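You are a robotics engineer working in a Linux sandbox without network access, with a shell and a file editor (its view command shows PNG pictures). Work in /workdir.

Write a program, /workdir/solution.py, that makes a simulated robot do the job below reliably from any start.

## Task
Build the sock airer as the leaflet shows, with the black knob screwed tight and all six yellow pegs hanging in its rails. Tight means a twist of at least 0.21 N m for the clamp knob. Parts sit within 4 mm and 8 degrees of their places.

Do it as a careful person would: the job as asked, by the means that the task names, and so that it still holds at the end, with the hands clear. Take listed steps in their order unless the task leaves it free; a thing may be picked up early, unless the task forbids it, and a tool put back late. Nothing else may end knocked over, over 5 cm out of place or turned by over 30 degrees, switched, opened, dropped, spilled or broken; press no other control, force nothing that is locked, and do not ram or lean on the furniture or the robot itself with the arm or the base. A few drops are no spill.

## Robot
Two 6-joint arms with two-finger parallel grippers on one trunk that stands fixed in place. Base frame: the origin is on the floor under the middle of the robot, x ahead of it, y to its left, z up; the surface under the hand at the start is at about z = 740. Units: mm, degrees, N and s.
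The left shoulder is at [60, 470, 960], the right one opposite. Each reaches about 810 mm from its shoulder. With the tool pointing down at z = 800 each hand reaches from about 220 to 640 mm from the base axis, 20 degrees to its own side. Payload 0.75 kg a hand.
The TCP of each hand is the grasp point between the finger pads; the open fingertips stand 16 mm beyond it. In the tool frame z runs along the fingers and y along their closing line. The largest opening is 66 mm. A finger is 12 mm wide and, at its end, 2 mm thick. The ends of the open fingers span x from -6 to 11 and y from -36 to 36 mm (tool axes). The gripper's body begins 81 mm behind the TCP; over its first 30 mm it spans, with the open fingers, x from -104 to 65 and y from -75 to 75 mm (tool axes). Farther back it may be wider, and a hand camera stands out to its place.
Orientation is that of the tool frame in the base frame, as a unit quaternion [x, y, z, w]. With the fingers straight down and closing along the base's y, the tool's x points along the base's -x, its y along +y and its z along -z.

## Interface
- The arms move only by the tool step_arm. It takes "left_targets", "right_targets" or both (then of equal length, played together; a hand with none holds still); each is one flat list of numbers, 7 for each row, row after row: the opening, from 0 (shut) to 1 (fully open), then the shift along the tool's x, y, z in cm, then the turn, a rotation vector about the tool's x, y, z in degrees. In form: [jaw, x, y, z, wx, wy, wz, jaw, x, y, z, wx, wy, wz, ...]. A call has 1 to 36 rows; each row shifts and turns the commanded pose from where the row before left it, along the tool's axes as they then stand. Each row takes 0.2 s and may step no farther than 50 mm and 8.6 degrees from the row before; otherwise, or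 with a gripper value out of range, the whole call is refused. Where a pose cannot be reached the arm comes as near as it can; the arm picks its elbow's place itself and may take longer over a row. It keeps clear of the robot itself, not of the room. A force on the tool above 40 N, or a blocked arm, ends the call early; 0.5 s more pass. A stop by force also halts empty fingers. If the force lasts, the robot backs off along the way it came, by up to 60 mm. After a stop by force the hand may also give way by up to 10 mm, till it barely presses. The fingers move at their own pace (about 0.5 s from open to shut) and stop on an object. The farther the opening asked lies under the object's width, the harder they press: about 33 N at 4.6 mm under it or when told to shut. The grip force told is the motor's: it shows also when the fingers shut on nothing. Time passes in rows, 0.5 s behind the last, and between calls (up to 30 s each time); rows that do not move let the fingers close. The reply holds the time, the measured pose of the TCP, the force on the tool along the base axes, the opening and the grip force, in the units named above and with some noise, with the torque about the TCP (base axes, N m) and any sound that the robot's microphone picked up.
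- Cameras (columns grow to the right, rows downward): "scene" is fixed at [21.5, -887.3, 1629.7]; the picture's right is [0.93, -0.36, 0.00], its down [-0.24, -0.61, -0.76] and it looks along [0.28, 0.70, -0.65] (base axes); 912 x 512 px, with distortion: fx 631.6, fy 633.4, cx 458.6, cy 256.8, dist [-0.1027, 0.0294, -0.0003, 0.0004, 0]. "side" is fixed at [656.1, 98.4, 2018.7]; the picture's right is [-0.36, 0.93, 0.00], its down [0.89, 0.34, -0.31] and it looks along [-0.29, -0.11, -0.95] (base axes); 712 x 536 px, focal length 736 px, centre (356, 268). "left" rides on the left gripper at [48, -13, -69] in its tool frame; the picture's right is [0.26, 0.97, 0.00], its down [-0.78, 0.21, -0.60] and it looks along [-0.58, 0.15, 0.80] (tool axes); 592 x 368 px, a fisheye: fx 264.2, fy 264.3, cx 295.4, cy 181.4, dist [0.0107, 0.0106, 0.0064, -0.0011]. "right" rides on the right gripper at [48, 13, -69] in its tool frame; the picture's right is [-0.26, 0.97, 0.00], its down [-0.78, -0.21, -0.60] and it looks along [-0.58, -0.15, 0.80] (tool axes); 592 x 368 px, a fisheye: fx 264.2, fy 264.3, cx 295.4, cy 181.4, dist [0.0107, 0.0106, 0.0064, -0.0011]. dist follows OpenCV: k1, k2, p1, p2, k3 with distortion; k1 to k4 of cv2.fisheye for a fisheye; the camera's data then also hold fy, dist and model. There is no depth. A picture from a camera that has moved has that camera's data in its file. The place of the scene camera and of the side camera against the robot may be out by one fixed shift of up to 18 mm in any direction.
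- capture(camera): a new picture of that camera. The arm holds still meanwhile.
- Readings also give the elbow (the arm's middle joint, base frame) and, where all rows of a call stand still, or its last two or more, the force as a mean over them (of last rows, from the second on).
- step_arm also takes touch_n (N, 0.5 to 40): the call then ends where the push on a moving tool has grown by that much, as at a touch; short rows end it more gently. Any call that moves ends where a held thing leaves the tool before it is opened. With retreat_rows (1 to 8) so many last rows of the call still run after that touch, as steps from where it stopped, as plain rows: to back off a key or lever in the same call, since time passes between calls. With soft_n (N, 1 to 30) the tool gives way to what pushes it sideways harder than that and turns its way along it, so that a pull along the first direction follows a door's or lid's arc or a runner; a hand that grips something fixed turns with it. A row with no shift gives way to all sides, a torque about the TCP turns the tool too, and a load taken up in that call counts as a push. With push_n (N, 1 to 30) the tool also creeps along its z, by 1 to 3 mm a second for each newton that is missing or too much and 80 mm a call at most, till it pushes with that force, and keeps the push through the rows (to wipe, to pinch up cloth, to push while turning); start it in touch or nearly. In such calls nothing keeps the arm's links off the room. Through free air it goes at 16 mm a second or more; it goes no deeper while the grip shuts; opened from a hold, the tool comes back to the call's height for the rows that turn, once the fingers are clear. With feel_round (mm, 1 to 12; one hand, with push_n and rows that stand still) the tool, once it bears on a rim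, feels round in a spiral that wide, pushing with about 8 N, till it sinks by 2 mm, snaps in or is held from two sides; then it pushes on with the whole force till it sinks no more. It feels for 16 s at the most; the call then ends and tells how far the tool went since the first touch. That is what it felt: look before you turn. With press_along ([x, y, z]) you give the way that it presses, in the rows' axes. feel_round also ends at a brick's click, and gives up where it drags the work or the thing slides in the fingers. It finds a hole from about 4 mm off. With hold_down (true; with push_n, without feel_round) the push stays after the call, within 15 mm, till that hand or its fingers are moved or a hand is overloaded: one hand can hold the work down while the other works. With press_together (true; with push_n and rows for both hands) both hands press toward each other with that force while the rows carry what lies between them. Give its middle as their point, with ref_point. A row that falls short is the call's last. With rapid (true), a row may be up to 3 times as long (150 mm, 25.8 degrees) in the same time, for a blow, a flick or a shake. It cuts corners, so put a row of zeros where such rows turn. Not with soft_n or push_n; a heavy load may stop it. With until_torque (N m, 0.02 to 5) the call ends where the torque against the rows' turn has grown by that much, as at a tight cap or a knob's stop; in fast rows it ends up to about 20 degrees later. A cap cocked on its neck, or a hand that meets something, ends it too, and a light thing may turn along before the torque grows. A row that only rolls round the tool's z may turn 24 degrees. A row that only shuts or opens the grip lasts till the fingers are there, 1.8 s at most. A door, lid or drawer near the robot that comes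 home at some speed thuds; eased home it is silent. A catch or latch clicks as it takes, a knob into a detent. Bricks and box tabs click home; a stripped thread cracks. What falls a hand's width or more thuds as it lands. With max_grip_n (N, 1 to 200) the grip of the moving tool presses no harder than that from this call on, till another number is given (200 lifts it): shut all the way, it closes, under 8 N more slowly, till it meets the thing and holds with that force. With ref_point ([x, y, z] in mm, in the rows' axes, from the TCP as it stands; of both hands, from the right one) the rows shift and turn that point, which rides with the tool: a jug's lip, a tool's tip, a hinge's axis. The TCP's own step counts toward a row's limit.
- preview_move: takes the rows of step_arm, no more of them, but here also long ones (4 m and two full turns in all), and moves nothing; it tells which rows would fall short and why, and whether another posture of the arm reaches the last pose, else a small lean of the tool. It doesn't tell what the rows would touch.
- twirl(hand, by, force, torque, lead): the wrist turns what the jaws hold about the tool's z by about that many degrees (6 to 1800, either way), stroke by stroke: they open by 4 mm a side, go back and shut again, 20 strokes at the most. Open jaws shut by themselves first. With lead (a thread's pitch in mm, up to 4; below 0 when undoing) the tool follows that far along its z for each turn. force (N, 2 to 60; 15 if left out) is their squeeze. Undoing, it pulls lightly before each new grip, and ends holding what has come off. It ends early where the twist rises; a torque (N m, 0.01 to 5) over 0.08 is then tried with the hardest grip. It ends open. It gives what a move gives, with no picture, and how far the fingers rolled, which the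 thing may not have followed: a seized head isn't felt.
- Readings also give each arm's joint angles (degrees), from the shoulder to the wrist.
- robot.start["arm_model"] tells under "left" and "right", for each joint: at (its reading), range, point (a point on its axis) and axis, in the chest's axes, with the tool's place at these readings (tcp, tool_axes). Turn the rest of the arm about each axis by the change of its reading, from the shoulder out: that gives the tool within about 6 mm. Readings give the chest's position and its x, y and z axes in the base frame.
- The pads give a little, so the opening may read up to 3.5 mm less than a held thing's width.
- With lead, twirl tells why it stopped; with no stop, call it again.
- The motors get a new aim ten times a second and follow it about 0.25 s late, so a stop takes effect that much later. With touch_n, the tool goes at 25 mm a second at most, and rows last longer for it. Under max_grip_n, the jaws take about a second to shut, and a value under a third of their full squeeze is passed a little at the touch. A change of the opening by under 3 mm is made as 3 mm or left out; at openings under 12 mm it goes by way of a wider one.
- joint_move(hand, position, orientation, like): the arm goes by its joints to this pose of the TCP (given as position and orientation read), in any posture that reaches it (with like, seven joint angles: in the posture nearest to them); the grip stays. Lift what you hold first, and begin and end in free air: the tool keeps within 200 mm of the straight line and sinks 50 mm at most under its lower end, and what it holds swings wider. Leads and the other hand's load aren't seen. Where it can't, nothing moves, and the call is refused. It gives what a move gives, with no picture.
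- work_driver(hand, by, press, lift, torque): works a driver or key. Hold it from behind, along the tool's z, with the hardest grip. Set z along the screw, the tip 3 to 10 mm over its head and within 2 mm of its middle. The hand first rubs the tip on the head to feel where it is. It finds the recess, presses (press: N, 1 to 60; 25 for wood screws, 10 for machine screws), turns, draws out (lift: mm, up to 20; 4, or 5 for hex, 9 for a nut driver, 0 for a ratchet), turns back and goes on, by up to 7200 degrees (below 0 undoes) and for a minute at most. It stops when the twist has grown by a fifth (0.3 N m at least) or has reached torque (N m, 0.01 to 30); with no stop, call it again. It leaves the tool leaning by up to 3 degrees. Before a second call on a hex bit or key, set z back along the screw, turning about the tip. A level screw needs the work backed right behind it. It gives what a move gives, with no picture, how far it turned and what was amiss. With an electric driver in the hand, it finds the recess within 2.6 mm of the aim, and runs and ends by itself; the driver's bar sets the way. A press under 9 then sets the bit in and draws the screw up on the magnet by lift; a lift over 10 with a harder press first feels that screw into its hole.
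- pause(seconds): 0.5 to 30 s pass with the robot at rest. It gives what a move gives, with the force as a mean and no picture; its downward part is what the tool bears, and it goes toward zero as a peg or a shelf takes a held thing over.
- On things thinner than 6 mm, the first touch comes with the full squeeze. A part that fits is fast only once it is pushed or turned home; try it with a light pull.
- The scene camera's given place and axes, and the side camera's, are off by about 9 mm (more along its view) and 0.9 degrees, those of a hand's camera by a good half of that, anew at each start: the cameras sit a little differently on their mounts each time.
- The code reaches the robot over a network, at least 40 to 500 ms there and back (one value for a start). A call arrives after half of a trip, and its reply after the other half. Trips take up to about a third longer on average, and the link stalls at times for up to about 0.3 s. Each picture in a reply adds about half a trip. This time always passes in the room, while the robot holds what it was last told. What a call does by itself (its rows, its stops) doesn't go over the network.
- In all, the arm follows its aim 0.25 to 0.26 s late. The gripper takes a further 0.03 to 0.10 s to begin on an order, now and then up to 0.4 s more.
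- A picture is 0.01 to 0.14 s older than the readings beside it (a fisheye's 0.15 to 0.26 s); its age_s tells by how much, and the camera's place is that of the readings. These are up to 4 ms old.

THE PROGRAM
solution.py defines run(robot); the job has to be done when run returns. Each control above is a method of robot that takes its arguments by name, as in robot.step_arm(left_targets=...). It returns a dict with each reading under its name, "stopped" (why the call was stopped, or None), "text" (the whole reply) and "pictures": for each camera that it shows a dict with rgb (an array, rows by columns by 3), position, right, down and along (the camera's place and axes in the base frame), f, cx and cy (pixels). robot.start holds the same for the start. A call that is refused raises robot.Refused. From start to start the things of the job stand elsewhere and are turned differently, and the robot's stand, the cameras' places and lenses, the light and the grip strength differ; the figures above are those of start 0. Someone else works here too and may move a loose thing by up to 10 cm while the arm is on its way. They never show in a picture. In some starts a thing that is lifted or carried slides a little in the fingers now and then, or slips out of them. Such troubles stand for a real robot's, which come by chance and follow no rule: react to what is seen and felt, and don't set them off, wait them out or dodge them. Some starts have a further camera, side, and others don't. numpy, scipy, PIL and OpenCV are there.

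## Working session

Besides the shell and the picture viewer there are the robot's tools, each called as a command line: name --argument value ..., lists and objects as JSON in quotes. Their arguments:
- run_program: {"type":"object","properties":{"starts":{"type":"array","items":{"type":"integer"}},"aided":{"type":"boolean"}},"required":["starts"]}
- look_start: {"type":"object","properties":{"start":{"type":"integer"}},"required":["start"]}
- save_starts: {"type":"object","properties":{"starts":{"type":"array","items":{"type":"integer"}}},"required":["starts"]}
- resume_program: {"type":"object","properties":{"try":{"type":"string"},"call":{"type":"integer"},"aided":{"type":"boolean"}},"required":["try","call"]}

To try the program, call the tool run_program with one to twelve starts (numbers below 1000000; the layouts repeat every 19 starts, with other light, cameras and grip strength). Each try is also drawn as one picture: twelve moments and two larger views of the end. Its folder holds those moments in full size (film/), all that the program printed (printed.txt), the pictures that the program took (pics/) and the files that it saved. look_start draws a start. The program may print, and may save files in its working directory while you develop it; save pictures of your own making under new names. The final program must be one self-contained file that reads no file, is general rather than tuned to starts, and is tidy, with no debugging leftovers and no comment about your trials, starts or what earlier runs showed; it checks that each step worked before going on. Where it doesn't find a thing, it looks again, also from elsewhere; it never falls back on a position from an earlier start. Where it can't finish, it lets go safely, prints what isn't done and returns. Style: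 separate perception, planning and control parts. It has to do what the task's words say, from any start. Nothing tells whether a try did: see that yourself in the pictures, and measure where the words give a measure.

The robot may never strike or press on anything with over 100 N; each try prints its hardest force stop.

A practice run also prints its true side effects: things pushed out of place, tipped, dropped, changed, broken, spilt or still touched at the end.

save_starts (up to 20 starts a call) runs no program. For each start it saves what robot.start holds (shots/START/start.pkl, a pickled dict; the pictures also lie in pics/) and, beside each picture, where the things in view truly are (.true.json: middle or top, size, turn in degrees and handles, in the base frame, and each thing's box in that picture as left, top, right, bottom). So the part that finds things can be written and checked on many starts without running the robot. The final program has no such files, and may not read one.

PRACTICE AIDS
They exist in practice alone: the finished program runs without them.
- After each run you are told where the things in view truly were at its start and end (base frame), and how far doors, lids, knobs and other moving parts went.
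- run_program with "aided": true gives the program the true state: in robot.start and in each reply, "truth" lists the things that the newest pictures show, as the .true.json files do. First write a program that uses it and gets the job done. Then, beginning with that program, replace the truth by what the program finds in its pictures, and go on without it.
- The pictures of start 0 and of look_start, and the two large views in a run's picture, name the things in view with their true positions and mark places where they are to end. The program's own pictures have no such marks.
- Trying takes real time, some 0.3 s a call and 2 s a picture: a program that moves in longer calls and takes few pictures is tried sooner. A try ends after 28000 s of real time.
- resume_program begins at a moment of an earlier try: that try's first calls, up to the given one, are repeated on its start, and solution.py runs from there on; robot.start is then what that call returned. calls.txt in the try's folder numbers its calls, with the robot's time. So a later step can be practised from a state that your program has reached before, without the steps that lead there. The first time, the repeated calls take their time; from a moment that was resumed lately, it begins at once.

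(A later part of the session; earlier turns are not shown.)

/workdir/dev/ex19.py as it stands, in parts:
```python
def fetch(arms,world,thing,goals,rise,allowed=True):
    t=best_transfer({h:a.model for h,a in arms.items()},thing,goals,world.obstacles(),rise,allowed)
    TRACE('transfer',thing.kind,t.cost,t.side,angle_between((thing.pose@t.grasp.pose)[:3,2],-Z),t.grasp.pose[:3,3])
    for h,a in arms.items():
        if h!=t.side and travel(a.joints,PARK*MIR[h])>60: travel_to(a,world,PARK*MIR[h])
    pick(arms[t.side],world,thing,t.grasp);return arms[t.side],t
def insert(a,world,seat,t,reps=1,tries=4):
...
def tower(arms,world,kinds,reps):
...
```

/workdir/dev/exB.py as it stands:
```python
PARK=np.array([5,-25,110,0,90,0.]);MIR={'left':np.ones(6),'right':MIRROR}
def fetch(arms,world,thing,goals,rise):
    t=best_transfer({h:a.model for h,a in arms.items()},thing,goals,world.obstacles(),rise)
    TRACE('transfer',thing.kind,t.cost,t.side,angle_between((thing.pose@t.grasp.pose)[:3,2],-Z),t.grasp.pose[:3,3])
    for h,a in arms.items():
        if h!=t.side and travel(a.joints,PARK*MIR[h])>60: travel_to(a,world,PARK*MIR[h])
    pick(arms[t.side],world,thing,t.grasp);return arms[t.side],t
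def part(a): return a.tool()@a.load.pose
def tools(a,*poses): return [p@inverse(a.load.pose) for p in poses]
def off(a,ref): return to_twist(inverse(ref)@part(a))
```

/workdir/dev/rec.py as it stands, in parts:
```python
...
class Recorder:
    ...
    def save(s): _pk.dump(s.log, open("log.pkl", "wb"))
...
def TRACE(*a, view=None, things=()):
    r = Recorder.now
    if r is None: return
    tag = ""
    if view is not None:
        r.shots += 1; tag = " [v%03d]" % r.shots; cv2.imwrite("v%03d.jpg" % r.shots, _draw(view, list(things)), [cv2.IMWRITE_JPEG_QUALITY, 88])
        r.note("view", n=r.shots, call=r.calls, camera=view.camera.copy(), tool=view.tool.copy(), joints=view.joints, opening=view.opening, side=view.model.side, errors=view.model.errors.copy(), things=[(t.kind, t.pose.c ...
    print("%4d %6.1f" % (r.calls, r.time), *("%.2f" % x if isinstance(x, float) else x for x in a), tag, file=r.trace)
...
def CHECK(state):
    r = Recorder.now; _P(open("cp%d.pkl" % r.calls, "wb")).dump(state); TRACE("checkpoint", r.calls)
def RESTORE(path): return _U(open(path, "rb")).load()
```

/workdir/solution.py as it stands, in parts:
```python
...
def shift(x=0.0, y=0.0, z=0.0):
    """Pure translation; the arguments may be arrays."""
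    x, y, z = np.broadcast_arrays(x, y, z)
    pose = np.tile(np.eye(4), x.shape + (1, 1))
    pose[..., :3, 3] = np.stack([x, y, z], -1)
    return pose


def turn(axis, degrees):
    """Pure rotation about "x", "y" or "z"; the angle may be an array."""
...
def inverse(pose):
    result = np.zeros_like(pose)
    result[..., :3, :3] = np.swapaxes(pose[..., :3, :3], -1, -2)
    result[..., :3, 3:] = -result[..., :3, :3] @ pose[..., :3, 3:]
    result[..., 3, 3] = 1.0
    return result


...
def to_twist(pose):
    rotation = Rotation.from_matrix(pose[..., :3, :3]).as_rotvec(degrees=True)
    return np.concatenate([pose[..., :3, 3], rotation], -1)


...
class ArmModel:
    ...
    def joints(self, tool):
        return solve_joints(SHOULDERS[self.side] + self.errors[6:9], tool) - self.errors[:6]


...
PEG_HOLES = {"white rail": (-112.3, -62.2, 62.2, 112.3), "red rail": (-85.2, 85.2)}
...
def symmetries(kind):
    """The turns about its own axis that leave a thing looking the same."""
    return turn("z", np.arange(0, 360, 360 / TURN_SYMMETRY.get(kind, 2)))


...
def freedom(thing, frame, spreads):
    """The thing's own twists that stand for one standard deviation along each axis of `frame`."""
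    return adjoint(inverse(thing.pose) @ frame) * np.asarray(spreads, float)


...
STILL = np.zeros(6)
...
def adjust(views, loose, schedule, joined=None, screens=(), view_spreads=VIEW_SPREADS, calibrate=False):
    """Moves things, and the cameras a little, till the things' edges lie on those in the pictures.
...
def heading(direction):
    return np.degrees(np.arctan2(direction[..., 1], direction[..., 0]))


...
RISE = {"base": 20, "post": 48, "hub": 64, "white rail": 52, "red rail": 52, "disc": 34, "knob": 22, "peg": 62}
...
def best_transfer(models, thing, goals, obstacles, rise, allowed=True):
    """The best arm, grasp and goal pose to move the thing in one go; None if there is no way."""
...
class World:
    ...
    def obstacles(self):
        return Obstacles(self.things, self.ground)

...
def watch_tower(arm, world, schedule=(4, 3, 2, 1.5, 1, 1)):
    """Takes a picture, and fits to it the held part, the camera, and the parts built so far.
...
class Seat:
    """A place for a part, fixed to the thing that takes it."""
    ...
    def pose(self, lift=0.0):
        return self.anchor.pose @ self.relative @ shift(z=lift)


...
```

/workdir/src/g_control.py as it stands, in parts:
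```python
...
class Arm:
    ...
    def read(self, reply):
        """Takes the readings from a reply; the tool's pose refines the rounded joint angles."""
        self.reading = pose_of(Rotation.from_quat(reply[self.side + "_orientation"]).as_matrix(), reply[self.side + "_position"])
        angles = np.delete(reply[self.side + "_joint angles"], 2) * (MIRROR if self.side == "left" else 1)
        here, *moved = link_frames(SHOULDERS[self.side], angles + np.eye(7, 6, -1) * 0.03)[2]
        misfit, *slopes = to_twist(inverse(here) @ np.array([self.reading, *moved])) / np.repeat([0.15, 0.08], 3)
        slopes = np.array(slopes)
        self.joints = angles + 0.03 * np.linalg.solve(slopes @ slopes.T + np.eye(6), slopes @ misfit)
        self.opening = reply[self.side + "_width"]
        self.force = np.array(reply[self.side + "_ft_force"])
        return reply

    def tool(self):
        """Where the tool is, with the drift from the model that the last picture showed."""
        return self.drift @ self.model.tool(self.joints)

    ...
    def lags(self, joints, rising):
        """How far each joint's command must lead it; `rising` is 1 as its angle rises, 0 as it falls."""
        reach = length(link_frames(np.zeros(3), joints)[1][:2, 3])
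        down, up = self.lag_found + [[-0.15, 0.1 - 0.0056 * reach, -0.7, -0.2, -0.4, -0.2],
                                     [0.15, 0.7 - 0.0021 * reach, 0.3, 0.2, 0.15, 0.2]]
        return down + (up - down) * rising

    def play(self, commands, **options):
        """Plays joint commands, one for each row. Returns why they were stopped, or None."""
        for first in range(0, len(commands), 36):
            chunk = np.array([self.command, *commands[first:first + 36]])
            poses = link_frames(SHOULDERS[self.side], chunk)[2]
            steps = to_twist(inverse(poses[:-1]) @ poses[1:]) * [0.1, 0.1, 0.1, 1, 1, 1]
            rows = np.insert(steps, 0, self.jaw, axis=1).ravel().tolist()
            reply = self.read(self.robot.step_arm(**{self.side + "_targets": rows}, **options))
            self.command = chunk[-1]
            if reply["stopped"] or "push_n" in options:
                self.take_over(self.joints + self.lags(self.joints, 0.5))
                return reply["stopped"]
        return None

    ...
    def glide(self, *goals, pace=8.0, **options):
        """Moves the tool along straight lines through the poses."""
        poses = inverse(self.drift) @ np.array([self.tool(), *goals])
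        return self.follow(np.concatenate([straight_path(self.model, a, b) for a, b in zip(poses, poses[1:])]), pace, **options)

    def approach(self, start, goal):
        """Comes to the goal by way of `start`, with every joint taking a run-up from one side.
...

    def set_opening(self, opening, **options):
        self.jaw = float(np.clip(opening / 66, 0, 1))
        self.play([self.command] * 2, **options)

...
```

View /workdir/view/a.png

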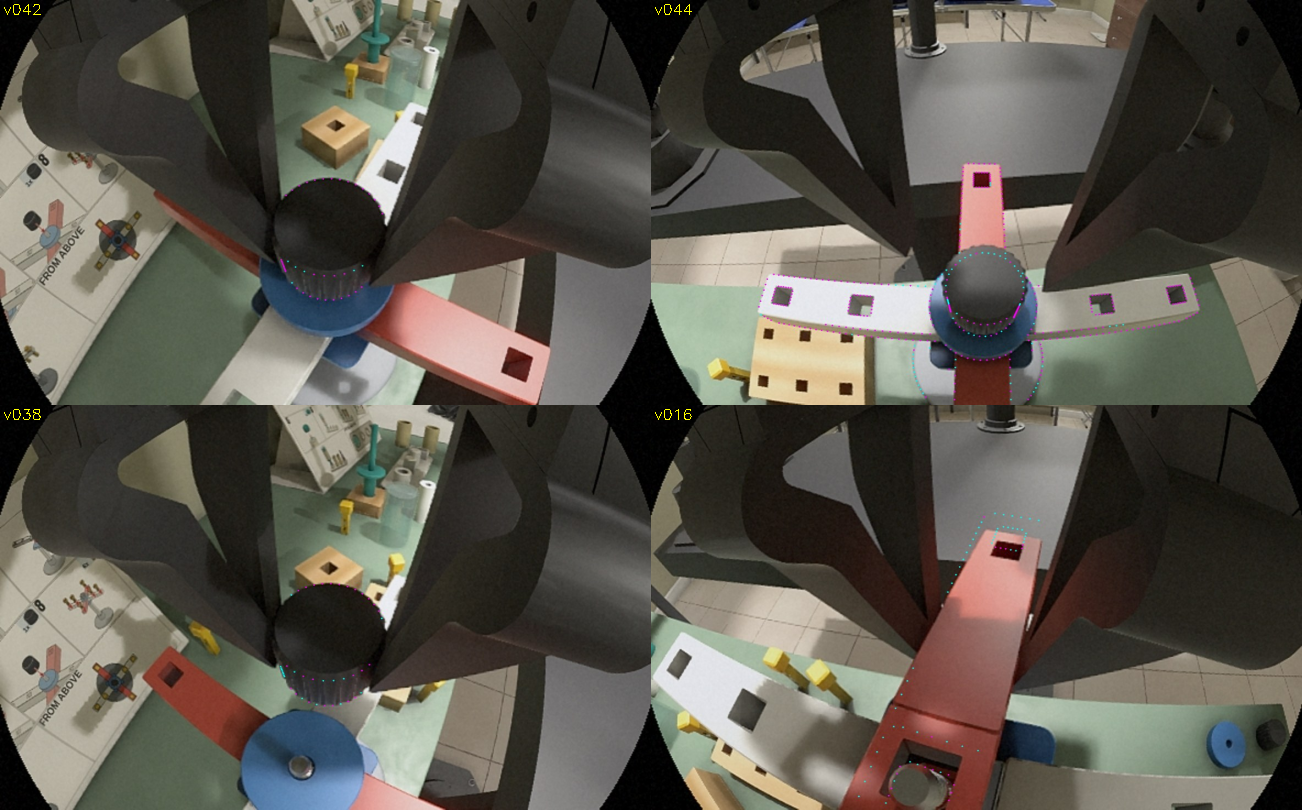

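View /workdir/runs/021_start2/film.png

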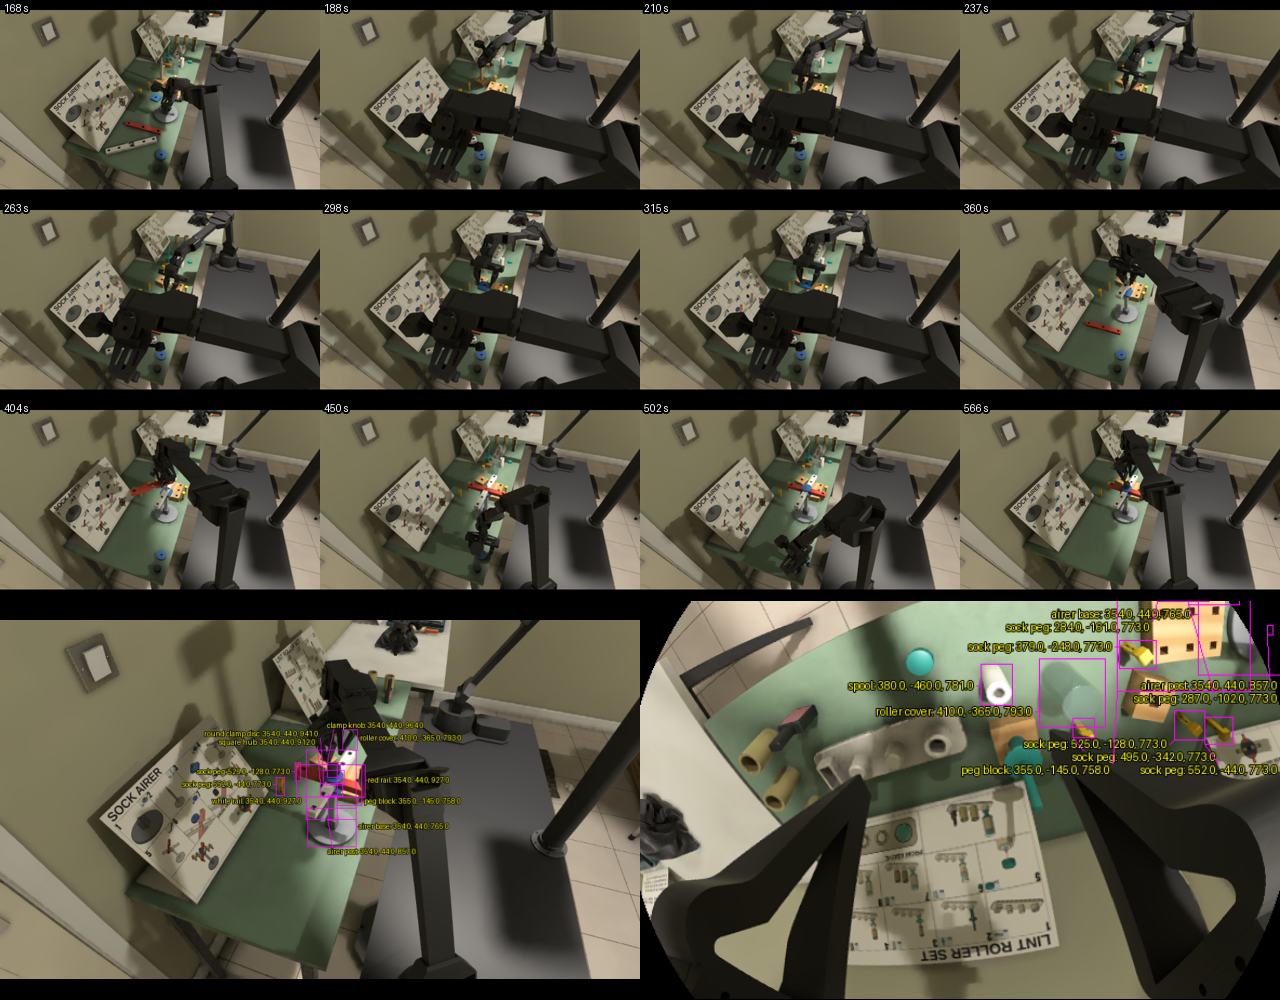

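```bash
cd /workdir
python - <<'EOF'
p='/workdir/src/g_control.py';s=open(p).read()
s=s.replace("rows = np.insert(steps, 0, self.jaw, axis=1).ravel().tolist()","rows = np.insert(steps, 0, self.jaw, axis=1).round(6).ravel().tolist()")
s=s.replace('''        self.force = np.array(reply[self.side + "_ft_force"])
''','''        self.force = np.array(reply[self.side + "_ft_force"])
        self.torque = np.array(reply[self.side + "_torque"])
''')
s=s.replace('''    def set_opening(self''','''    def roll(self, angle, pace, **options):
        """Turns the last joint alone to an angle, by `pace` degrees a row."""
        goal = np.append(self.command[:5], angle)
        return self.play(np.linspace(self.command, goal, int(abs(angle - self.command[5]) / pace) + 2)[1:], **options)

    def set_opening(self''')
open(p,'w').write(s)
EOF
cat > dev/ex20.py <<'EOF'
def run(robot):
    r=Recorder(robot,294)
    try:
        arms,world=RESTORE('/workdir/runs/021_start2/cp294.pkl');a=arms['left'];knob=world.tower[-1];post=world.tower[1]
        knob.pose=knob.pose@shift(z=7)
        T=lambda z:shift(*(post.pose@shift(z=190+16+z))[:3,3])@turn('z',heading(a.tool()[:3,0]))@turn('x',180)
        a.glide(T(50));a.roll(-140,20);watch_tower(a,world)
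        a.approach(T(30),T(9));watch_tower(a,world);a.approach(T(30),T(9));TRACE('at',to_twist(inverse(T(9))@a.tool()))
        a.rising[:]=.5;a.play([a.joints+a.lags(a.joints,.5)])
        for k in range(10):
            a.set_opening(0);w=a.opening;st=a.roll(150,12,until_torque=.15)
            TRACE('stroke',k,st,w,a.joints[5],a.torque,a.force,to_twist(inverse(T(9))@a.tool()))
            if st: break
            a.set_opening(44);a.roll(-150,23)
            view,_=watch_tower(a,world);s=adjust([view],{knob:freedom(knob,knob.pose,[.3,.3,3,.5,.5,0])},(4,3,2,1.5,1),screens=world.things,view_spreads=STILL)[knob]
            TRACE('knob',s,knob.pose[2,3]-post.pose[2,3]-190)
        CHECK((arms,world))
        a.set_opening(44);a.roll(-60,23);watch_tower(a,world);a.set_opening(0)
        for k in range(14):
            st=a.roll(a.command[5]+(1 if k<8 else 4),1);TRACE('tight',a.command[5],a.joints[5],a.torque)
        watch_tower(a,world);a.set_opening(44);a.glide(T(60));watch_tower(a,world)
        CHECK((arms,world))
    finally: r.save()
EOF
cat src/*.py dev/rec.py dev/exB.py dev/ex19.py dev/ex20.py > solution.py
```

```text
(no output)
```

resume_program --try "021_start2" --call 294

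```text
start 2: the program ran to its end; ended at 699 s after 62 calls; force stops 0; side effects: none; picture: runs/022_start2/film.png
truly, at the start (base frame, mm): airer base middle [467.0, 68.0, 765.0], turned 174.0 degrees; airer post middle [465.0, -212.0, 847.0], turned -110.0 degrees; square hub middle [454.0, -61.0, 746.0], turned 78.0 degrees; white rail middle [453.0, 297.0, 749.0], turned 35.0 degrees; red rail middle [440.0, 180.0, 749.0], turned 1.0 degrees; sock peg middle [525.0, -128.0, 773.0], turned 135.0 degrees; sock peg middle [284.0, -161.0, 773.0], turned -93.0 degrees; sock peg middle [379.0, -248.0, 773.0], turned -54.0 degrees; sock peg middle [287.0, -102.0, 773.0], turned 61.0 degrees; sock peg middle [495.0, -342.0, 773.0], turned 6.0 degrees; sock peg middle [552.0, -44.0, 773.0], turned 7.0 degrees; round clamp disc middle [329.0, 118.0, 745.0], turned 78.0 degrees; clamp knob middle [343.0, 0.0, 751.0], turned -156.0 degrees; peg block middle [355.0, -145.0, 758.0], turned -90.0 degrees; roller cover middle [410.0, -365.0, 793.0], turned 90.0 degrees; post block middle [465.0, -212.0, 760.0], turned -110.0 degrees
truly, at the end (base frame, mm): airer base middle [353.0, 44.0, 765.0], turned 173.0 degrees; airer post middle [353.0, 44.0, 857.0], turned -7.0 degrees; square hub middle [354.0, 44.0, 912.0], turned 169.0 degrees; white rail middle [354.0, 44.0, 927.0], turned 80.0 degrees; red rail middle [354.0, 44.0, 927.0], turned 170.0 degrees; sock peg middle [525.0, -128.0, 773.0], turned 135.0 degrees; sock peg middle [284.0, -161.0, 773.0], turned -93.0 degrees; sock peg middle [379.0, -248.0, 773.0], turned -54.0 degrees; sock peg middle [287.0, -102.0, 773.0], turned 61.0 degrees; sock peg middle [495.0, -342.0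, 773.0], turned 6.0 degrees; sock peg middle [552.0, -44.0, 773.0], turned 7.0 degrees; round clamp disc middle [354.0, 43.0, 941.0], turned -146.0 degrees; clamp knob middle [353.0, 44.0, 957.0], turned -52.0 degrees; spool middle [380.0, -460.0, 781.0], turned 90.0 degrees; peg block middle [355.0, -145.0, 758.0], turned -90.0 degrees; roller cover middle [410.0, -365.0, 793.0], turned 90.0 degrees
```

```bash
cd /workdir; grep -vE "close_in" runs/022_start2/trace.txt | sed 's/  */ /g;s/| post.*| white/| white/;s/| disc.*//' | cut -c1-200
```

```text
 297 586.7 watch [ 0. -0.95 1.12] lean [0.11 0.07] | base 0.47 86.2 | white rail 0.80 -95.5 | red rail 0.84 175.1 
 299 589.9 watch [-0.01 -1.21 0.7 ] lean [0.17 0.01] | base 0.46 86.2 | white rail 0.80 -95.7 | red rail 0.77 174.8 
 300 593.0 at [-0.38 -0.09 -0.88 -0.09 0.11 0. ] 
 303 600.6 stroke 0 None 30.80 149.39 [-0.04 -0.06 0.08] [-0.6 2.6 -0.6] [-0.3 -1.57 0.98 -0.07 -0.16 -0. ] 
 306 605.2 watch [ 0.57 -0.59 0.68] lean [ 0.15 -0.2 ] | base 0.26 86.2 | white rail 0.64 -96.3 | red rail 0.80 174.1 
 306 605.2 knob 0.50 6.50 
 308 613.0 stroke 1 None 29.60 149.30 [0.12 0.1 0.03] [-1.8 3.6 0. ] [-0.94 -1.47 -2.81 -0.09 -0.06 -0. ] 
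 311 617.4 watch [-0.08 -1.49 -0.57] lean [ 0.24 -0.07] | base 0.27 86.2 | white rail 0.65 -97.0 | red rail 0.80 173.3 
 311 617.4 knob 0.51 5.01 
 313 625.2 stroke 2 None 30.00 149.49 [0.16 0.09 0.04] [-1.2 2.3 -0.4] [-0.18 -2.16 -3.47 -0.06 0.02 0. ] 
 316 629.8 watch [ 0.32 -1.06 0.87] lean [ 0.18 -0.18] | base 0.44 86.2 | white rail 0.61 -97.6 | red rail 0.83 172.8 
 316 629.8 knob 0.43 4.61 
 318 637.2 stroke 3 None 30.80 149.59 [0.08 0.06 0.04] [-0.7 0.9 0.5] [-0.89 -1.51 -1.69 -0.13 -0.07 -0. ] 
 321 641.7 watch [ 1.35 -0.05 0.58] lean [-0.19 -0.66] | base 0.55 86.2 | white rail 0.59 -99.7 | red rail 0.61 171.3 
 321 641.7 knob 0.60 4.20 
 323 649.1 stroke 4 None 30.40 149.49 [0.26 0.16 0.05] [ 2.2 -2. 0.2] [-0.86 -1.72 -1.83 -0.48 0.01 0. ] 
 326 653.6 watch [-0.13 -0.34 0.99] lean [ 0.03 -0.63] | base 0.59 86.2 | white rail 0.28 -99.7 | red rail 0.26 172.0 
 326 653.6 knob 0.55 4.44 
 328 660.9 stroke 5 None 30.40 149.69 [0.03 0. 0.02] [-1.1 2.4 0.2] [-2.29 -2.91 -1.47 -0.16 0.02 0. ] 
 331 665.5 watch [ 0.73 -0.57 0.72] lean [ 0.11 -0.69] | base 0.38 86.2 | white rail 0.32 -99.3 | red rail 0.32 171.7 
 331 665.5 knob 0.51 3.18 
 333 670.4 says step_arm ['stopped in row 13 (left hand): the torque grew by the amount asked; the commanded pose is now the measured one'] 
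 334 671.2 stroke 6 stopped in row 13 (left hand): the torque grew by the amount asked; the commanded pose is now the measured one 30.80 -14.50 [ 0.3 0.1 -0.06] [ 7.6 -10.4 4.9] [ 2.43 1.71 -2.19 0.46
 334 671.2 checkpoint 334 
 337 673.4 watch [ 0.25 -0.49 0.38] lean [ 0.02 -0.82] | base 0.57 86.2 | white rail 0.17 -98.6 | red rail 0.38 171.7 
 339 675.9 tight -59.00 -59.30 [ 0.24 0. -0.01] 
 340 676.9 tight -58.00 -58.30 [ 0.18 -0.01 0.06] 
 341 677.9 tight -57.00 -57.39 [ 0.15 0. -0.01] 
 342 678.9 tight -56.00 -56.30 [ 0.16 -0.04 0.04] 
 343 679.9 tight -55.00 -55.99 [0.22 0.29 0.13] 
 344 680.9 tight -54.00 -54.90 [ 0.03 -0.05 0.34] 
 345 681.9 tight -53.00 -54.10 [0.14 0.22 0.25] 
 346 682.8 tight -52.00 -52.81 [ 0.02 -0.11 0.18] 
 347 684.6 tight -48.00 -49.39 [-0.19 -0.16 0.35] 
 348 686.2 tight -44.00 -45.30 [-0.13 -0.18 0.38] 
 349 687.8 tight -40.00 -41.41 [-0.1 -0.13 0.4 ] 
 350 689.4 tight -36.00 -37.50 [-0.04 -0.1 0.37] 
 351 691.0 tight -32.00 -33.50 [-0.06 -0.04 0.37] 
 352 692.6 tight -28.00 -29.39 [-0.2 -0.16 0.38] 
 353 692.6 watch [ 0.15 -0.48 0.66] lean [-0.22 -0.69] | base 0.66 86.2 | white rail 0.16 -99.0 | red rail 0.55 169.8 
 356 698.4 watch [-0.83 -1.02 1.48] lean [-0.35 -0.18] | base 0.74 86.2 | white rail 0.83 -100.1 | red rail 0.85 170.6 
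 356 698.4 checkpoint 356 
```

```bash
cd /workdir
cat > dev/ex20.py <<'EOF'
def run(robot):
    r=Recorder(robot,356)
    try:
        print([t for t in robot.start.get('truth',[]) if 'knob' in t['name']])
        arms,world=RESTORE('/workdir/runs/022_start2/cp356.pkl');knob=world.tower[-1];post=world.tower[1]
        knob.pose=post.pose@shift(z=190);models={h:a.model for h,a in arms.items()}
        holes=[(rail,x) for rail in world.tower[3:5] for x in PEG_HOLES[rail.kind]];pegs=[t for t in world.things if t.kind=='peg']
        while holes:
            opts=[]
            for p in pegs:
                for rail,x in holes:
                    t=best_transfer(models,p,rail.pose@shift(x,0,-32)@symmetries('peg'),world.obstacles(),RISE['peg'])
                    if t: opts.append((t.cost,p,rail,x))
            TRACE('options',len(opts),[(round(o[0],1),o[3]) for o in opts])
            _,p,rail,x=min(opts,key=lambda o:o[0]);pegs.remove(p);holes.remove((rail,x));TRACE('hole',x)
            a,t=fetch(arms,world,p,rail.pose@shift(x,0,-32)@symmetries('peg'),RISE['peg'])
            insert(a,world,Seat(rail,t.goal),t,2,5)
            CHECK((arms,world,holes,pegs))
    finally: r.save()
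EOF
cat src/*.py dev/rec.py dev/exB.py dev/ex19.py dev/ex20.py > solution.py
```

```text
(no output)
```

resume_program --try "022_start2" --call 356 --aided true

```text
start 2: the program crashed; ended at 1075 s after 215 calls; force stops 0; side effects: pa peg5 is still touched; picture: runs/023_start2/film.png
truly, at the start (base frame, mm): airer base middle [467.0, 68.0, 765.0], turned 174.0 degrees; airer post middle [465.0, -212.0, 847.0], turned -110.0 degrees; square hub middle [454.0, -61.0, 746.0], turned 78.0 degrees; white rail middle [453.0, 297.0, 749.0], turned 35.0 degrees; red rail middle [440.0, 180.0, 749.0], turned 1.0 degrees; sock peg middle [525.0, -128.0, 773.0], turned 135.0 degrees; sock peg middle [284.0, -161.0, 773.0], turned -93.0 degrees; sock peg middle [379.0, -248.0, 773.0], turned -54.0 degrees; sock peg middle [287.0, -102.0, 773.0], turned 61.0 degrees; sock peg middle [495.0, -342.0, 773.0], turned 6.0 degrees; sock peg middle [552.0, -44.0, 773.0], turned 7.0 degrees; round clamp disc middle [329.0, 118.0, 745.0], turned 78.0 degrees; clamp knob middle [343.0, 0.0, 751.0], turned -156.0 degrees; peg block middle [355.0, -145.0, 758.0], turned -90.0 degrees; roller cover middle [410.0, -365.0, 793.0], turned 90.0 degrees; post block middle [465.0, -212.0, 760.0], turned -110.0 degrees
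truly, at the end (base frame, mm): airer base middle [354.0, 44.0, 765.0], turned 173.0 degrees; airer post middle [354.0, 44.0, 857.0], turned -7.0 degrees; square hub middle [354.0, 44.0, 912.0], turned 170.0 degrees; white rail middle [354.0, 44.0, 927.0], turned 80.0 degrees; red rail middle [354.0, 44.0, 927.0], turned 171.0 degrees; sock peg middle [364.0, 104.0, 919.0], turned -100.0 degrees; sock peg middle [343.0, -17.0, 919.0], turned -100.0 degrees; sock peg middle [334.0, -66.0, 919.0], turned -100.0 degrees; sock peg middle [287.0, -102.0, 773.0], turned 61.0 degrees; sock peg middle [495.0, -342.0, 773.0], turned 6.0 degrees; sock peg middle [271.0, 48.0, 975.0], turned -12.0 degrees; round clamp disc middle [354.0, 44.0, 941.0], turned -146.0 degrees; clamp knob middle [354.0, 44.0, 957.0], turned -51.0 degrees; peg block middle [355.0, -145.0, 758.0], turned -90.0 degrees; post block middle [464.0, -212.0, 760.0], turned -110.0 degrees
[{'name': 'clamp knob', 'centre': [353.0, 44.0, 957.0], 'size': [32.0, 32.0, 22.0], 'yaw': -52.0, 'tilt': 0, 'foot_top_z': [946.0, 968.0]}]
Traceback (most recent call last):
  File "solution.py", line 1622, in run
    insert(a,world,Seat(rail,t.goal),t,2,5)
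    ~~~~~~^^^^^^^^^^^^^^^^^^^^^^^^^^^^^^^^^
  File "solution.py", line 1582, in insert
    else: raise Trouble('not in')
          ^^^^^^^^^^^^^^^^^^^^^^^
<run_path>.Trouble: not in
```

```bash
cd /workdir; grep -vE "close_in|watch|approached|sunk| load |lifted|checkp" runs/023_start2/trace.txt | sed 's/  */ /g;s/np.float64//g' | cut -c1-170 | head -130
```

```text
 356 698.5 options 14 [((13.2), -62.2), ((7.8), 62.2), ((5.7), 112.3), ((17.1), 85.2), ((9.9), 62.2), ((5.8), 112.3), ((8.0), -62.2), ((3.2), 62.2), ((2.5), 112.3), ((12.
 356 698.5 hole 112.30 
 356 698.5 transfer peg 2.54 right 7.50 [ 2.33 0. 69.4 ] 
 360 714.0 pick look peg 0.59 [ 0.04 -2.26 0.04 -0.02 -0.06 -3.09] [v001]
 363 718.4 gripped 17.20 [-0.13 -0.4 -0.5 0.05 0.16 -0.45] [3.9 0.9 7.7] 
 364 720.8 offset 0 [ 54.91 20.94 69.54 2.72 82.44 -22.52] 
 368 731.8 hover [ 1.34 0.74 0.66 -0.37 0.48 0.5 ] 
 370 734.1 hover [-0.82 0.59 -0.19 -0.03 0.51 0.29] 
 371 735.8 corner [ 1. -1. 0.] [-2.83 2.02 -0.57 4.82 5.22 0.25] 
 372 737.0 slid 1.50 [ 0.47 -0.69 -4.72 4.58 4.76 0.14] [-6.1 -7.8 -3. ] 
 373 738.0 slid 3 [ 3.52 -2.69 -4.96 4.17 4.11 0.06] [-2. -3.5 0.7] 
 374 738.8 slid 4.50 [ 3.54 -3.49 -5.65 4.2 4.13 -0.04] [ -8.2 -10. -3.5] 
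 375 738.8 seen [ 2.9 -1.45 -5.68 3.69 2.67 -1.04] 
 375 738.8 RESULT peg 0 
 378 744.4 hover [ 0.9 0.73 0.72 0.65 0.92 -0.3 ] 
 379 746.1 corner [1. 1. 0.] [-1.57 -1.9 -3.15 -4.45 5.82 -0.3 ] 
 380 747.3 slid 1.50 [ 3.47 -1.45 -5.86 -4.73 5.21 -0.02] [-1.7 -4.3 0.8] 
 381 747.3 seen [ 2.06 -2.12 -4.92 -4.71 4.63 -0.19] 
 381 747.3 RESULT peg 0 
 382 754.2 down [-1.18 -2.93 -0.36 -0.26 -0.16 -0.43] [ 3.7 -0.2 11.9] 
 383 754.2 down seen [ 0.13 -1.93 0.05 -0.96 1.29 0.26] [ 3.7 -0.2 11.9] 
 386 759.2 options 7 [((13.3), -62.2), ((7.8), 62.2), ((16.9), 85.2), ((10.1), 62.2), ((8.6), -62.2), ((3.9), 62.2), ((12.3), 85.2)] 
 386 759.2 hole 62.20 
 386 759.2 transfer peg 3.93 right 22.50 [-0.7 0. 69.62] 
 389 766.5 pick look peg 0.68 [ 2.84 -1.89 0.03 -0.08 -0.05 -2.82] [v017]
 393 772.4 gripped 17.20 [-0.53 -0.06 0.01 0.08 -0.22 0.75] [-2.6 -4.6 2.5] 
 394 775.0 offset 0 [ 54.33 20.98 71.85 10.17 67.36 -26.13] 
 398 787.8 hover [ 0.43 2.37 -0.08 -0.18 -0.48 0.23] 
 400 790.6 hover [-0.77 0.02 0.98 0.43 0.09 -0.32] 
 401 792.8 corner [ 1. -1. 0.] [-2.16 2.63 3.35 5.44 4.37 -0.55] 
 402 794.2 slid 1.50 [ 1.04 -0.25 2.71 5.14 3.56 -0.91] [-4.6 -7.7 6.3] 
 403 795.6 slid 3 [ 4.49 -2.04 -2.92 5.16 3.31 -1.14] [ 0.7 -0.1 2.8] 
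 404 796.6 slid 4.50 [ 4.72 -2.45 -5.6 5.24 3.48 -1.2 ] [-4.7 -5.7 -0.8] 
 405 796.6 seen [ 1.15 -0.86 -6.98 5.23 4.33 -1.44] 
 405 796.6 RESULT peg 0 
 408 802.3 hover [1.59 1.7 1.67 0.61 1.46 0.43] 
 410 804.6 hover [ 0.08 -0.33 -2.4 0.1 -0. -0.25] 
 411 806.1 corner [1. 1. 0.] [-0.96 -4.82 2.19 -5.2 4.46 -0.34] 
 412 807.5 slid 1.50 [ 1.31 -1.12 1.92 -5.28 4.32 0.11] [-2.9 -9.8 5.1] 
 413 809.0 slid 3 [ 3.4 0.54 1.86 -5.5 4.09 0.39] [-2.2 -7. 5.8] 
 414 810.4 slid 4.50 [ 4.67 1.69 1.61 -5.57 3.93 0.52] [-1.3 -6.8 5.5] 
 415 811.8 slid 6 [ 7.22 4.34 1.65 -5.74 3.71 0.82] [ 2. -1.2 9.5] 
 416 811.8 seen [ 3.01 -0.83 2.82 -6.96 6.77 2.03] 
 419 817.2 hover [-0.56 1.57 0.55 -0.08 1.56 0.3 ] 
 421 819.1 hover [ 0.6 2.07 -0.63 0.16 0.31 -0.13] 
 424 824.9 corner [ 1. -1. 0.] [ 0.76 0.07 -0.36 5.06 3.85 -0.41] 
 425 826.0 slid 1.50 [ 2.62 -2.64 -4.71 5.11 3.43 -0.8 ] [-4.5 -4.5 -0.3] 
 426 826.8 slid 3 [ 3.74 -4.3 -6.01 4.88 3.14 -0.94] [1.8 3.7 4.6] 
 427 826.8 seen [ 2.39 -1.18 -4.15 5.66 7.26 -1.86] 
 427 826.8 RESULT peg 1 
 429 837.6 down [ 4.24 0.97 5.08 -0.18 -1.18 0.25] [ 2.7 1.7 10.7] 
 430 837.6 down seen [ 2.23 -0.65 4.01 -0.4 -2.27 0.82] [ 2.7 1.7 10.7] 
 433 842.7 options 2 [((13.5), -62.2), ((18.0), 85.2)] 
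 433 842.7 hole -62.20 
 433 842.7 transfer peg 13.52 right 37.50 [ 3.68 -0. 69.04] 
 437 854.1 pick look peg 0.68 [-2.35 -0.21 0.07 -0.06 0.07 -0.04] [v041]
 440 858.4 gripped 17.20 [ 0.8 -1.39 1.01 0.25 -0.07 -0.04] [ -9.8 -10.2 4.8] 
 441 860.4 offset 0 [ 57.91 38.91 46.68 15. 60.16 -22.73] 
 446 875.3 hover [ 2.49 0.35 -4.74 0.22 -1.55 0.01] 
 448 877.5 hover [ 1.24 -0.36 -2.93 0.01 -0.32 0.17] 
 450 882.4 corner [-1. -1. -0.] [ 2.53 1.64 -1.93 4.81 -4.77 -0.07] 
 451 883.6 slid 1.50 [-3.39 -2.17 -2.89 4.86 -3.86 0.09] [2.9 4.8 5.5] 
 452 884.7 slid 3 [-4.43 -3.28 -3.63 4.91 -3.74 0.19] [-3.3 -6.8 3.4] 
 453 885.5 slid 4.50 [-4.48 -4.08 -3.27 4.79 -3.75 0.24] [ -4.5 -11.9 1.1] 
 454 886.5 slid 6 [-7.33 -4.52 -3.83 4.94 -3.31 0.13] [ 0.6 -1.9 4.5] 
 455 886.5 seen [-3.38 -0.12 -2.74 3.85 -2.68 -0.12] 
 458 893.0 hover [-2.13 -4.91 -4.06 -0.45 -1.78 0. ] 
 460 895.2 hover [ 0.29 -0.48 0.12 0.34 -0.73 0.34] 
 461 896.9 corner [1. 1. 0.] [-1.66 -1.37 -1.34 -4.58 4.45 -0.17] 
 462 897.9 slid 1.50 [-1.32 -2.14 -1.34 -5.14 4.42 -0.46] [-4.6 -3.9 3.6] 
 463 899.1 slid 3 [-0.86 -0.32 -1.38 -5.59 4.65 -0.83] [2.9 6. 7.5] 
 464 900.3 slid 4.50 [-0.02 -0.06 -1. -6.13 4.6 -1.15] [-3.3 -1. 5.5] 
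 465 901.5 slid 6 [ 0.95 1.01 -0.96 -6.76 4.69 -1.53] [-0.1 3.7 6.1] 
 466 901.5 seen [ 1.58 -0.96 -0.16 -6.57 4.04 -1.53] 
 469 910.2 hover [-1.14 1.46 0.32 -0.6 0.82 -0.02] 
 471 913.3 hover [ 0.96 -0.04 3.76 0.01 0.53 -0.01] 
 472 915.7 corner [-1. 1. 0.] [ 2.1 -1.17 -1.09 -5.03 -4.37 -0.42] 
 473 916.9 slid 1.50 [-0.74 0.32 -2.1 -4.95 -3.81 -0.83] [ -8.2 -10.9 1.7] 
 474 918.1 slid 3 [-3.22 1.64 -2.55 -4.87 -3.42 -1.02] [-3. -3.1 4.5] 
 475 919.1 slid 4.50 [-4.55 2.98 -2.85 -4.79 -3.12 -1.19] [-10. -13.3 0. ] 
 476 920.0 slid 6 [-6.66 4.97 -2.92 -4.61 -2.67 -1.55] [-2.6 -4.7 3.2] 
 477 920.0 seen [-5.16 1.42 -2.53 -4.25 -2.25 -1.45] 
 480 925.9 hover [ 0.99 4.08 -1.95 -0.89 -0.65 -0.85] 
 482 928.4 hover [ 0.7 -0.17 -0.52 -0.2 -0.91 0.16] 
 483 930.4 corner [-1. 1. 0.] [ 1.73 -2.02 0.96 -5.13 -5.35 0.14] 
 484 931.7 slid 1.50 [-0.32 0.08 -9.41 -5.18 -5.51 -0.14] [ -7.5 -12.3 -1.5] 
 485 931.7 seen [-1.45 0.68 -9.48 -5.05 -5.2 -0.27] 
 485 931.7 RESULT peg 3 
 488 938.7 hover [-0.12 -1.22 -0.76 0.21 0.06 -0.11] 
 490 941.4 hover [-0.04 -0.31 -0.1 -0.21 -0.06 -0.03] 
 491 943.3 corner [-1. -1. -0.] [ 1.91 2.68 1.88 5.01 -4.52 -0.17] 
 492 945.0 slid 1.50 [-2.51 0.08 0.39 5.35 -3.87 0.05] [0.4 0.4 6.9] 
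 493 946.2 slid 3 [-5.83 0.42 -0.53 5.88 -3.22 0.24] [ 0.4 -2.5 7.6] 
 494 947.2 slid 4.50 [-5.53 -0.16 -0.16 6.08 -3.37 0.52] [1.5 0.7 8.8] 
 495 948.6 slid 6 [-4.41 -3.64 -7.39 6.03 -4.19 0.83] [3.9 4.4 4.4] 
 496 948.6 seen [-4.05 -1.93 -7.22 5.87 -4.32 0.65] 
 496 948.6 RESULT peg 0 
 497 955.9 down [-3.43 -0.47 2.89 0.02 0.83 0.19] [3.2 4.8 7. ] 
 498 955.9 down seen [-2.22 -0.63 2.79 -0.02 -0.28 0.39] [3.2 4.8 7. ] 
 501 961.4 options 2 [((10.1), 85.2), ((11.6), 85.2)] 
 501 961.4 hole 85.20 
 501 961.4 transfer peg 10.12 right 37.50 [-3.68 0. 69.04] 
 504 970.0 pick look peg 0.73 [ 3.58 -1.21 -0.12 0.01 -0.05 -2.54] [v077]
 507 975.8 gripped 17.20 [-1.08 -1.99 -0.39 0.24 -0.07 0.22] [-4.5 -5. 3.7] 
 508 977.8 offset 0 [ 81.62 37.76 49.63 -38.27 88.71 86.51] 
 512 988.6 hover [-0.32 -1.7 -0.26 0.3 0.16 0.45] 
 514 991.7 hover [-0.64 -1.26 0.33 -0.15 -0.36 0.45] 
 517 998.9 corner [-1. 1. 0.] [ 1.41 -1.2 0.1 -4.12 -4.79 0.03] 
 518 1000.1 slid 1.50 [-0.26 0.01 -0.87 -4.01 -5.43 0.32] [ 0.1 -0.7 4.5] 
 519 1001.3 slid 3 [-0.38 2.75 -1.02 -3.71 -6.14 0.89] [0.6 8.4 8.8] 
 520 1002.6 slid 4.50 [-1.09 3.59 -0.71 -3.56 -6.53 0.94] [ 0. -5.3 1. ] 
 521 1003.9 slid 6 [-5.19 5.69 -0.46 -3.39 -6.9 1.43] [-1.3 -4.8 1.9] 
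 522 1003.9 seen [-2.18 7.07 0.82 -3.18 -5.6 0.62] 
 525 1007.8 hover [-3.21 2.2 -3.9 -0.32 -0.8 -0.61] 
 527 1010.1 hover [-2.03 0.13 -4.51 -0.43 -0.28 -0.31] 
 529 1013.9 corner [-1. 1. 0.] [ 3.29 -2.54 1.18 -4.69 -5.01 -0.35] 
 530 1015.3 slid 1.50 [-0.83 1.21 -0.03 -4.19 -5.38 0.39] [-0.1 -0.7 4.1] 
 531 1016.5 slid 3 [-1.66 3.32 -0.77 -4.05 -6.1 0.91] [-0.9 9.5 9.2] 
 532 1017.7 slid 4.50 [-2.12 4.75 -1.03 -4.13 -7.11 1.53] [-0.5 4.4 7.8] 
 533 1019.0 slid 6 [-2.85 5.99 -0.62 -4.04 -7.53 1.83] [1.8 5.2 5.2] 
 534 1019.0 seen [ 0.31 2.41 0.41 -3.19 -6.66 2.31] 
 537 1024.3 hover [-2.03 0.76 6.87 0.3 -1.44 1.47] 
 539 1027.2 hover [ 0.37 -1.56 1.51 0.14 -0.05 1.15] 
 541 1032.7 corner [-1. 1. 0.] [ 2.14 -0.88 0.18 -4.21 -5.29 -0.11] 
 542 1033.9 slid 1.50 [ 0.08 -0.14 -0.56 -4.08 -5.43 0.19] [ -0.7 -13.1 0.1] 
 543 1035.1 slid 3 [-0.58 1.64 -1.19 -3.94 -5.97 0.57] [-0.7 -6.3 4. ] 
 544 1036.3 slid 4.50 [-1.62 3.13 -0.92 -3.78 -6.37 0.91] [0.3 0.8 4. ] 
 545 1037.5 slid 6 [-3.26 5.07 -1.32 -3.68 -7.22 1.47] [ 0.7 10.3 9.8] 
 546 1037.5 seen [-0.59 3.17 0.74 -3. -5.82 -0.17] 
 549 1044.2 hover [-1. 1.8 -6.12 -0.81 0.02 2.15] 
```

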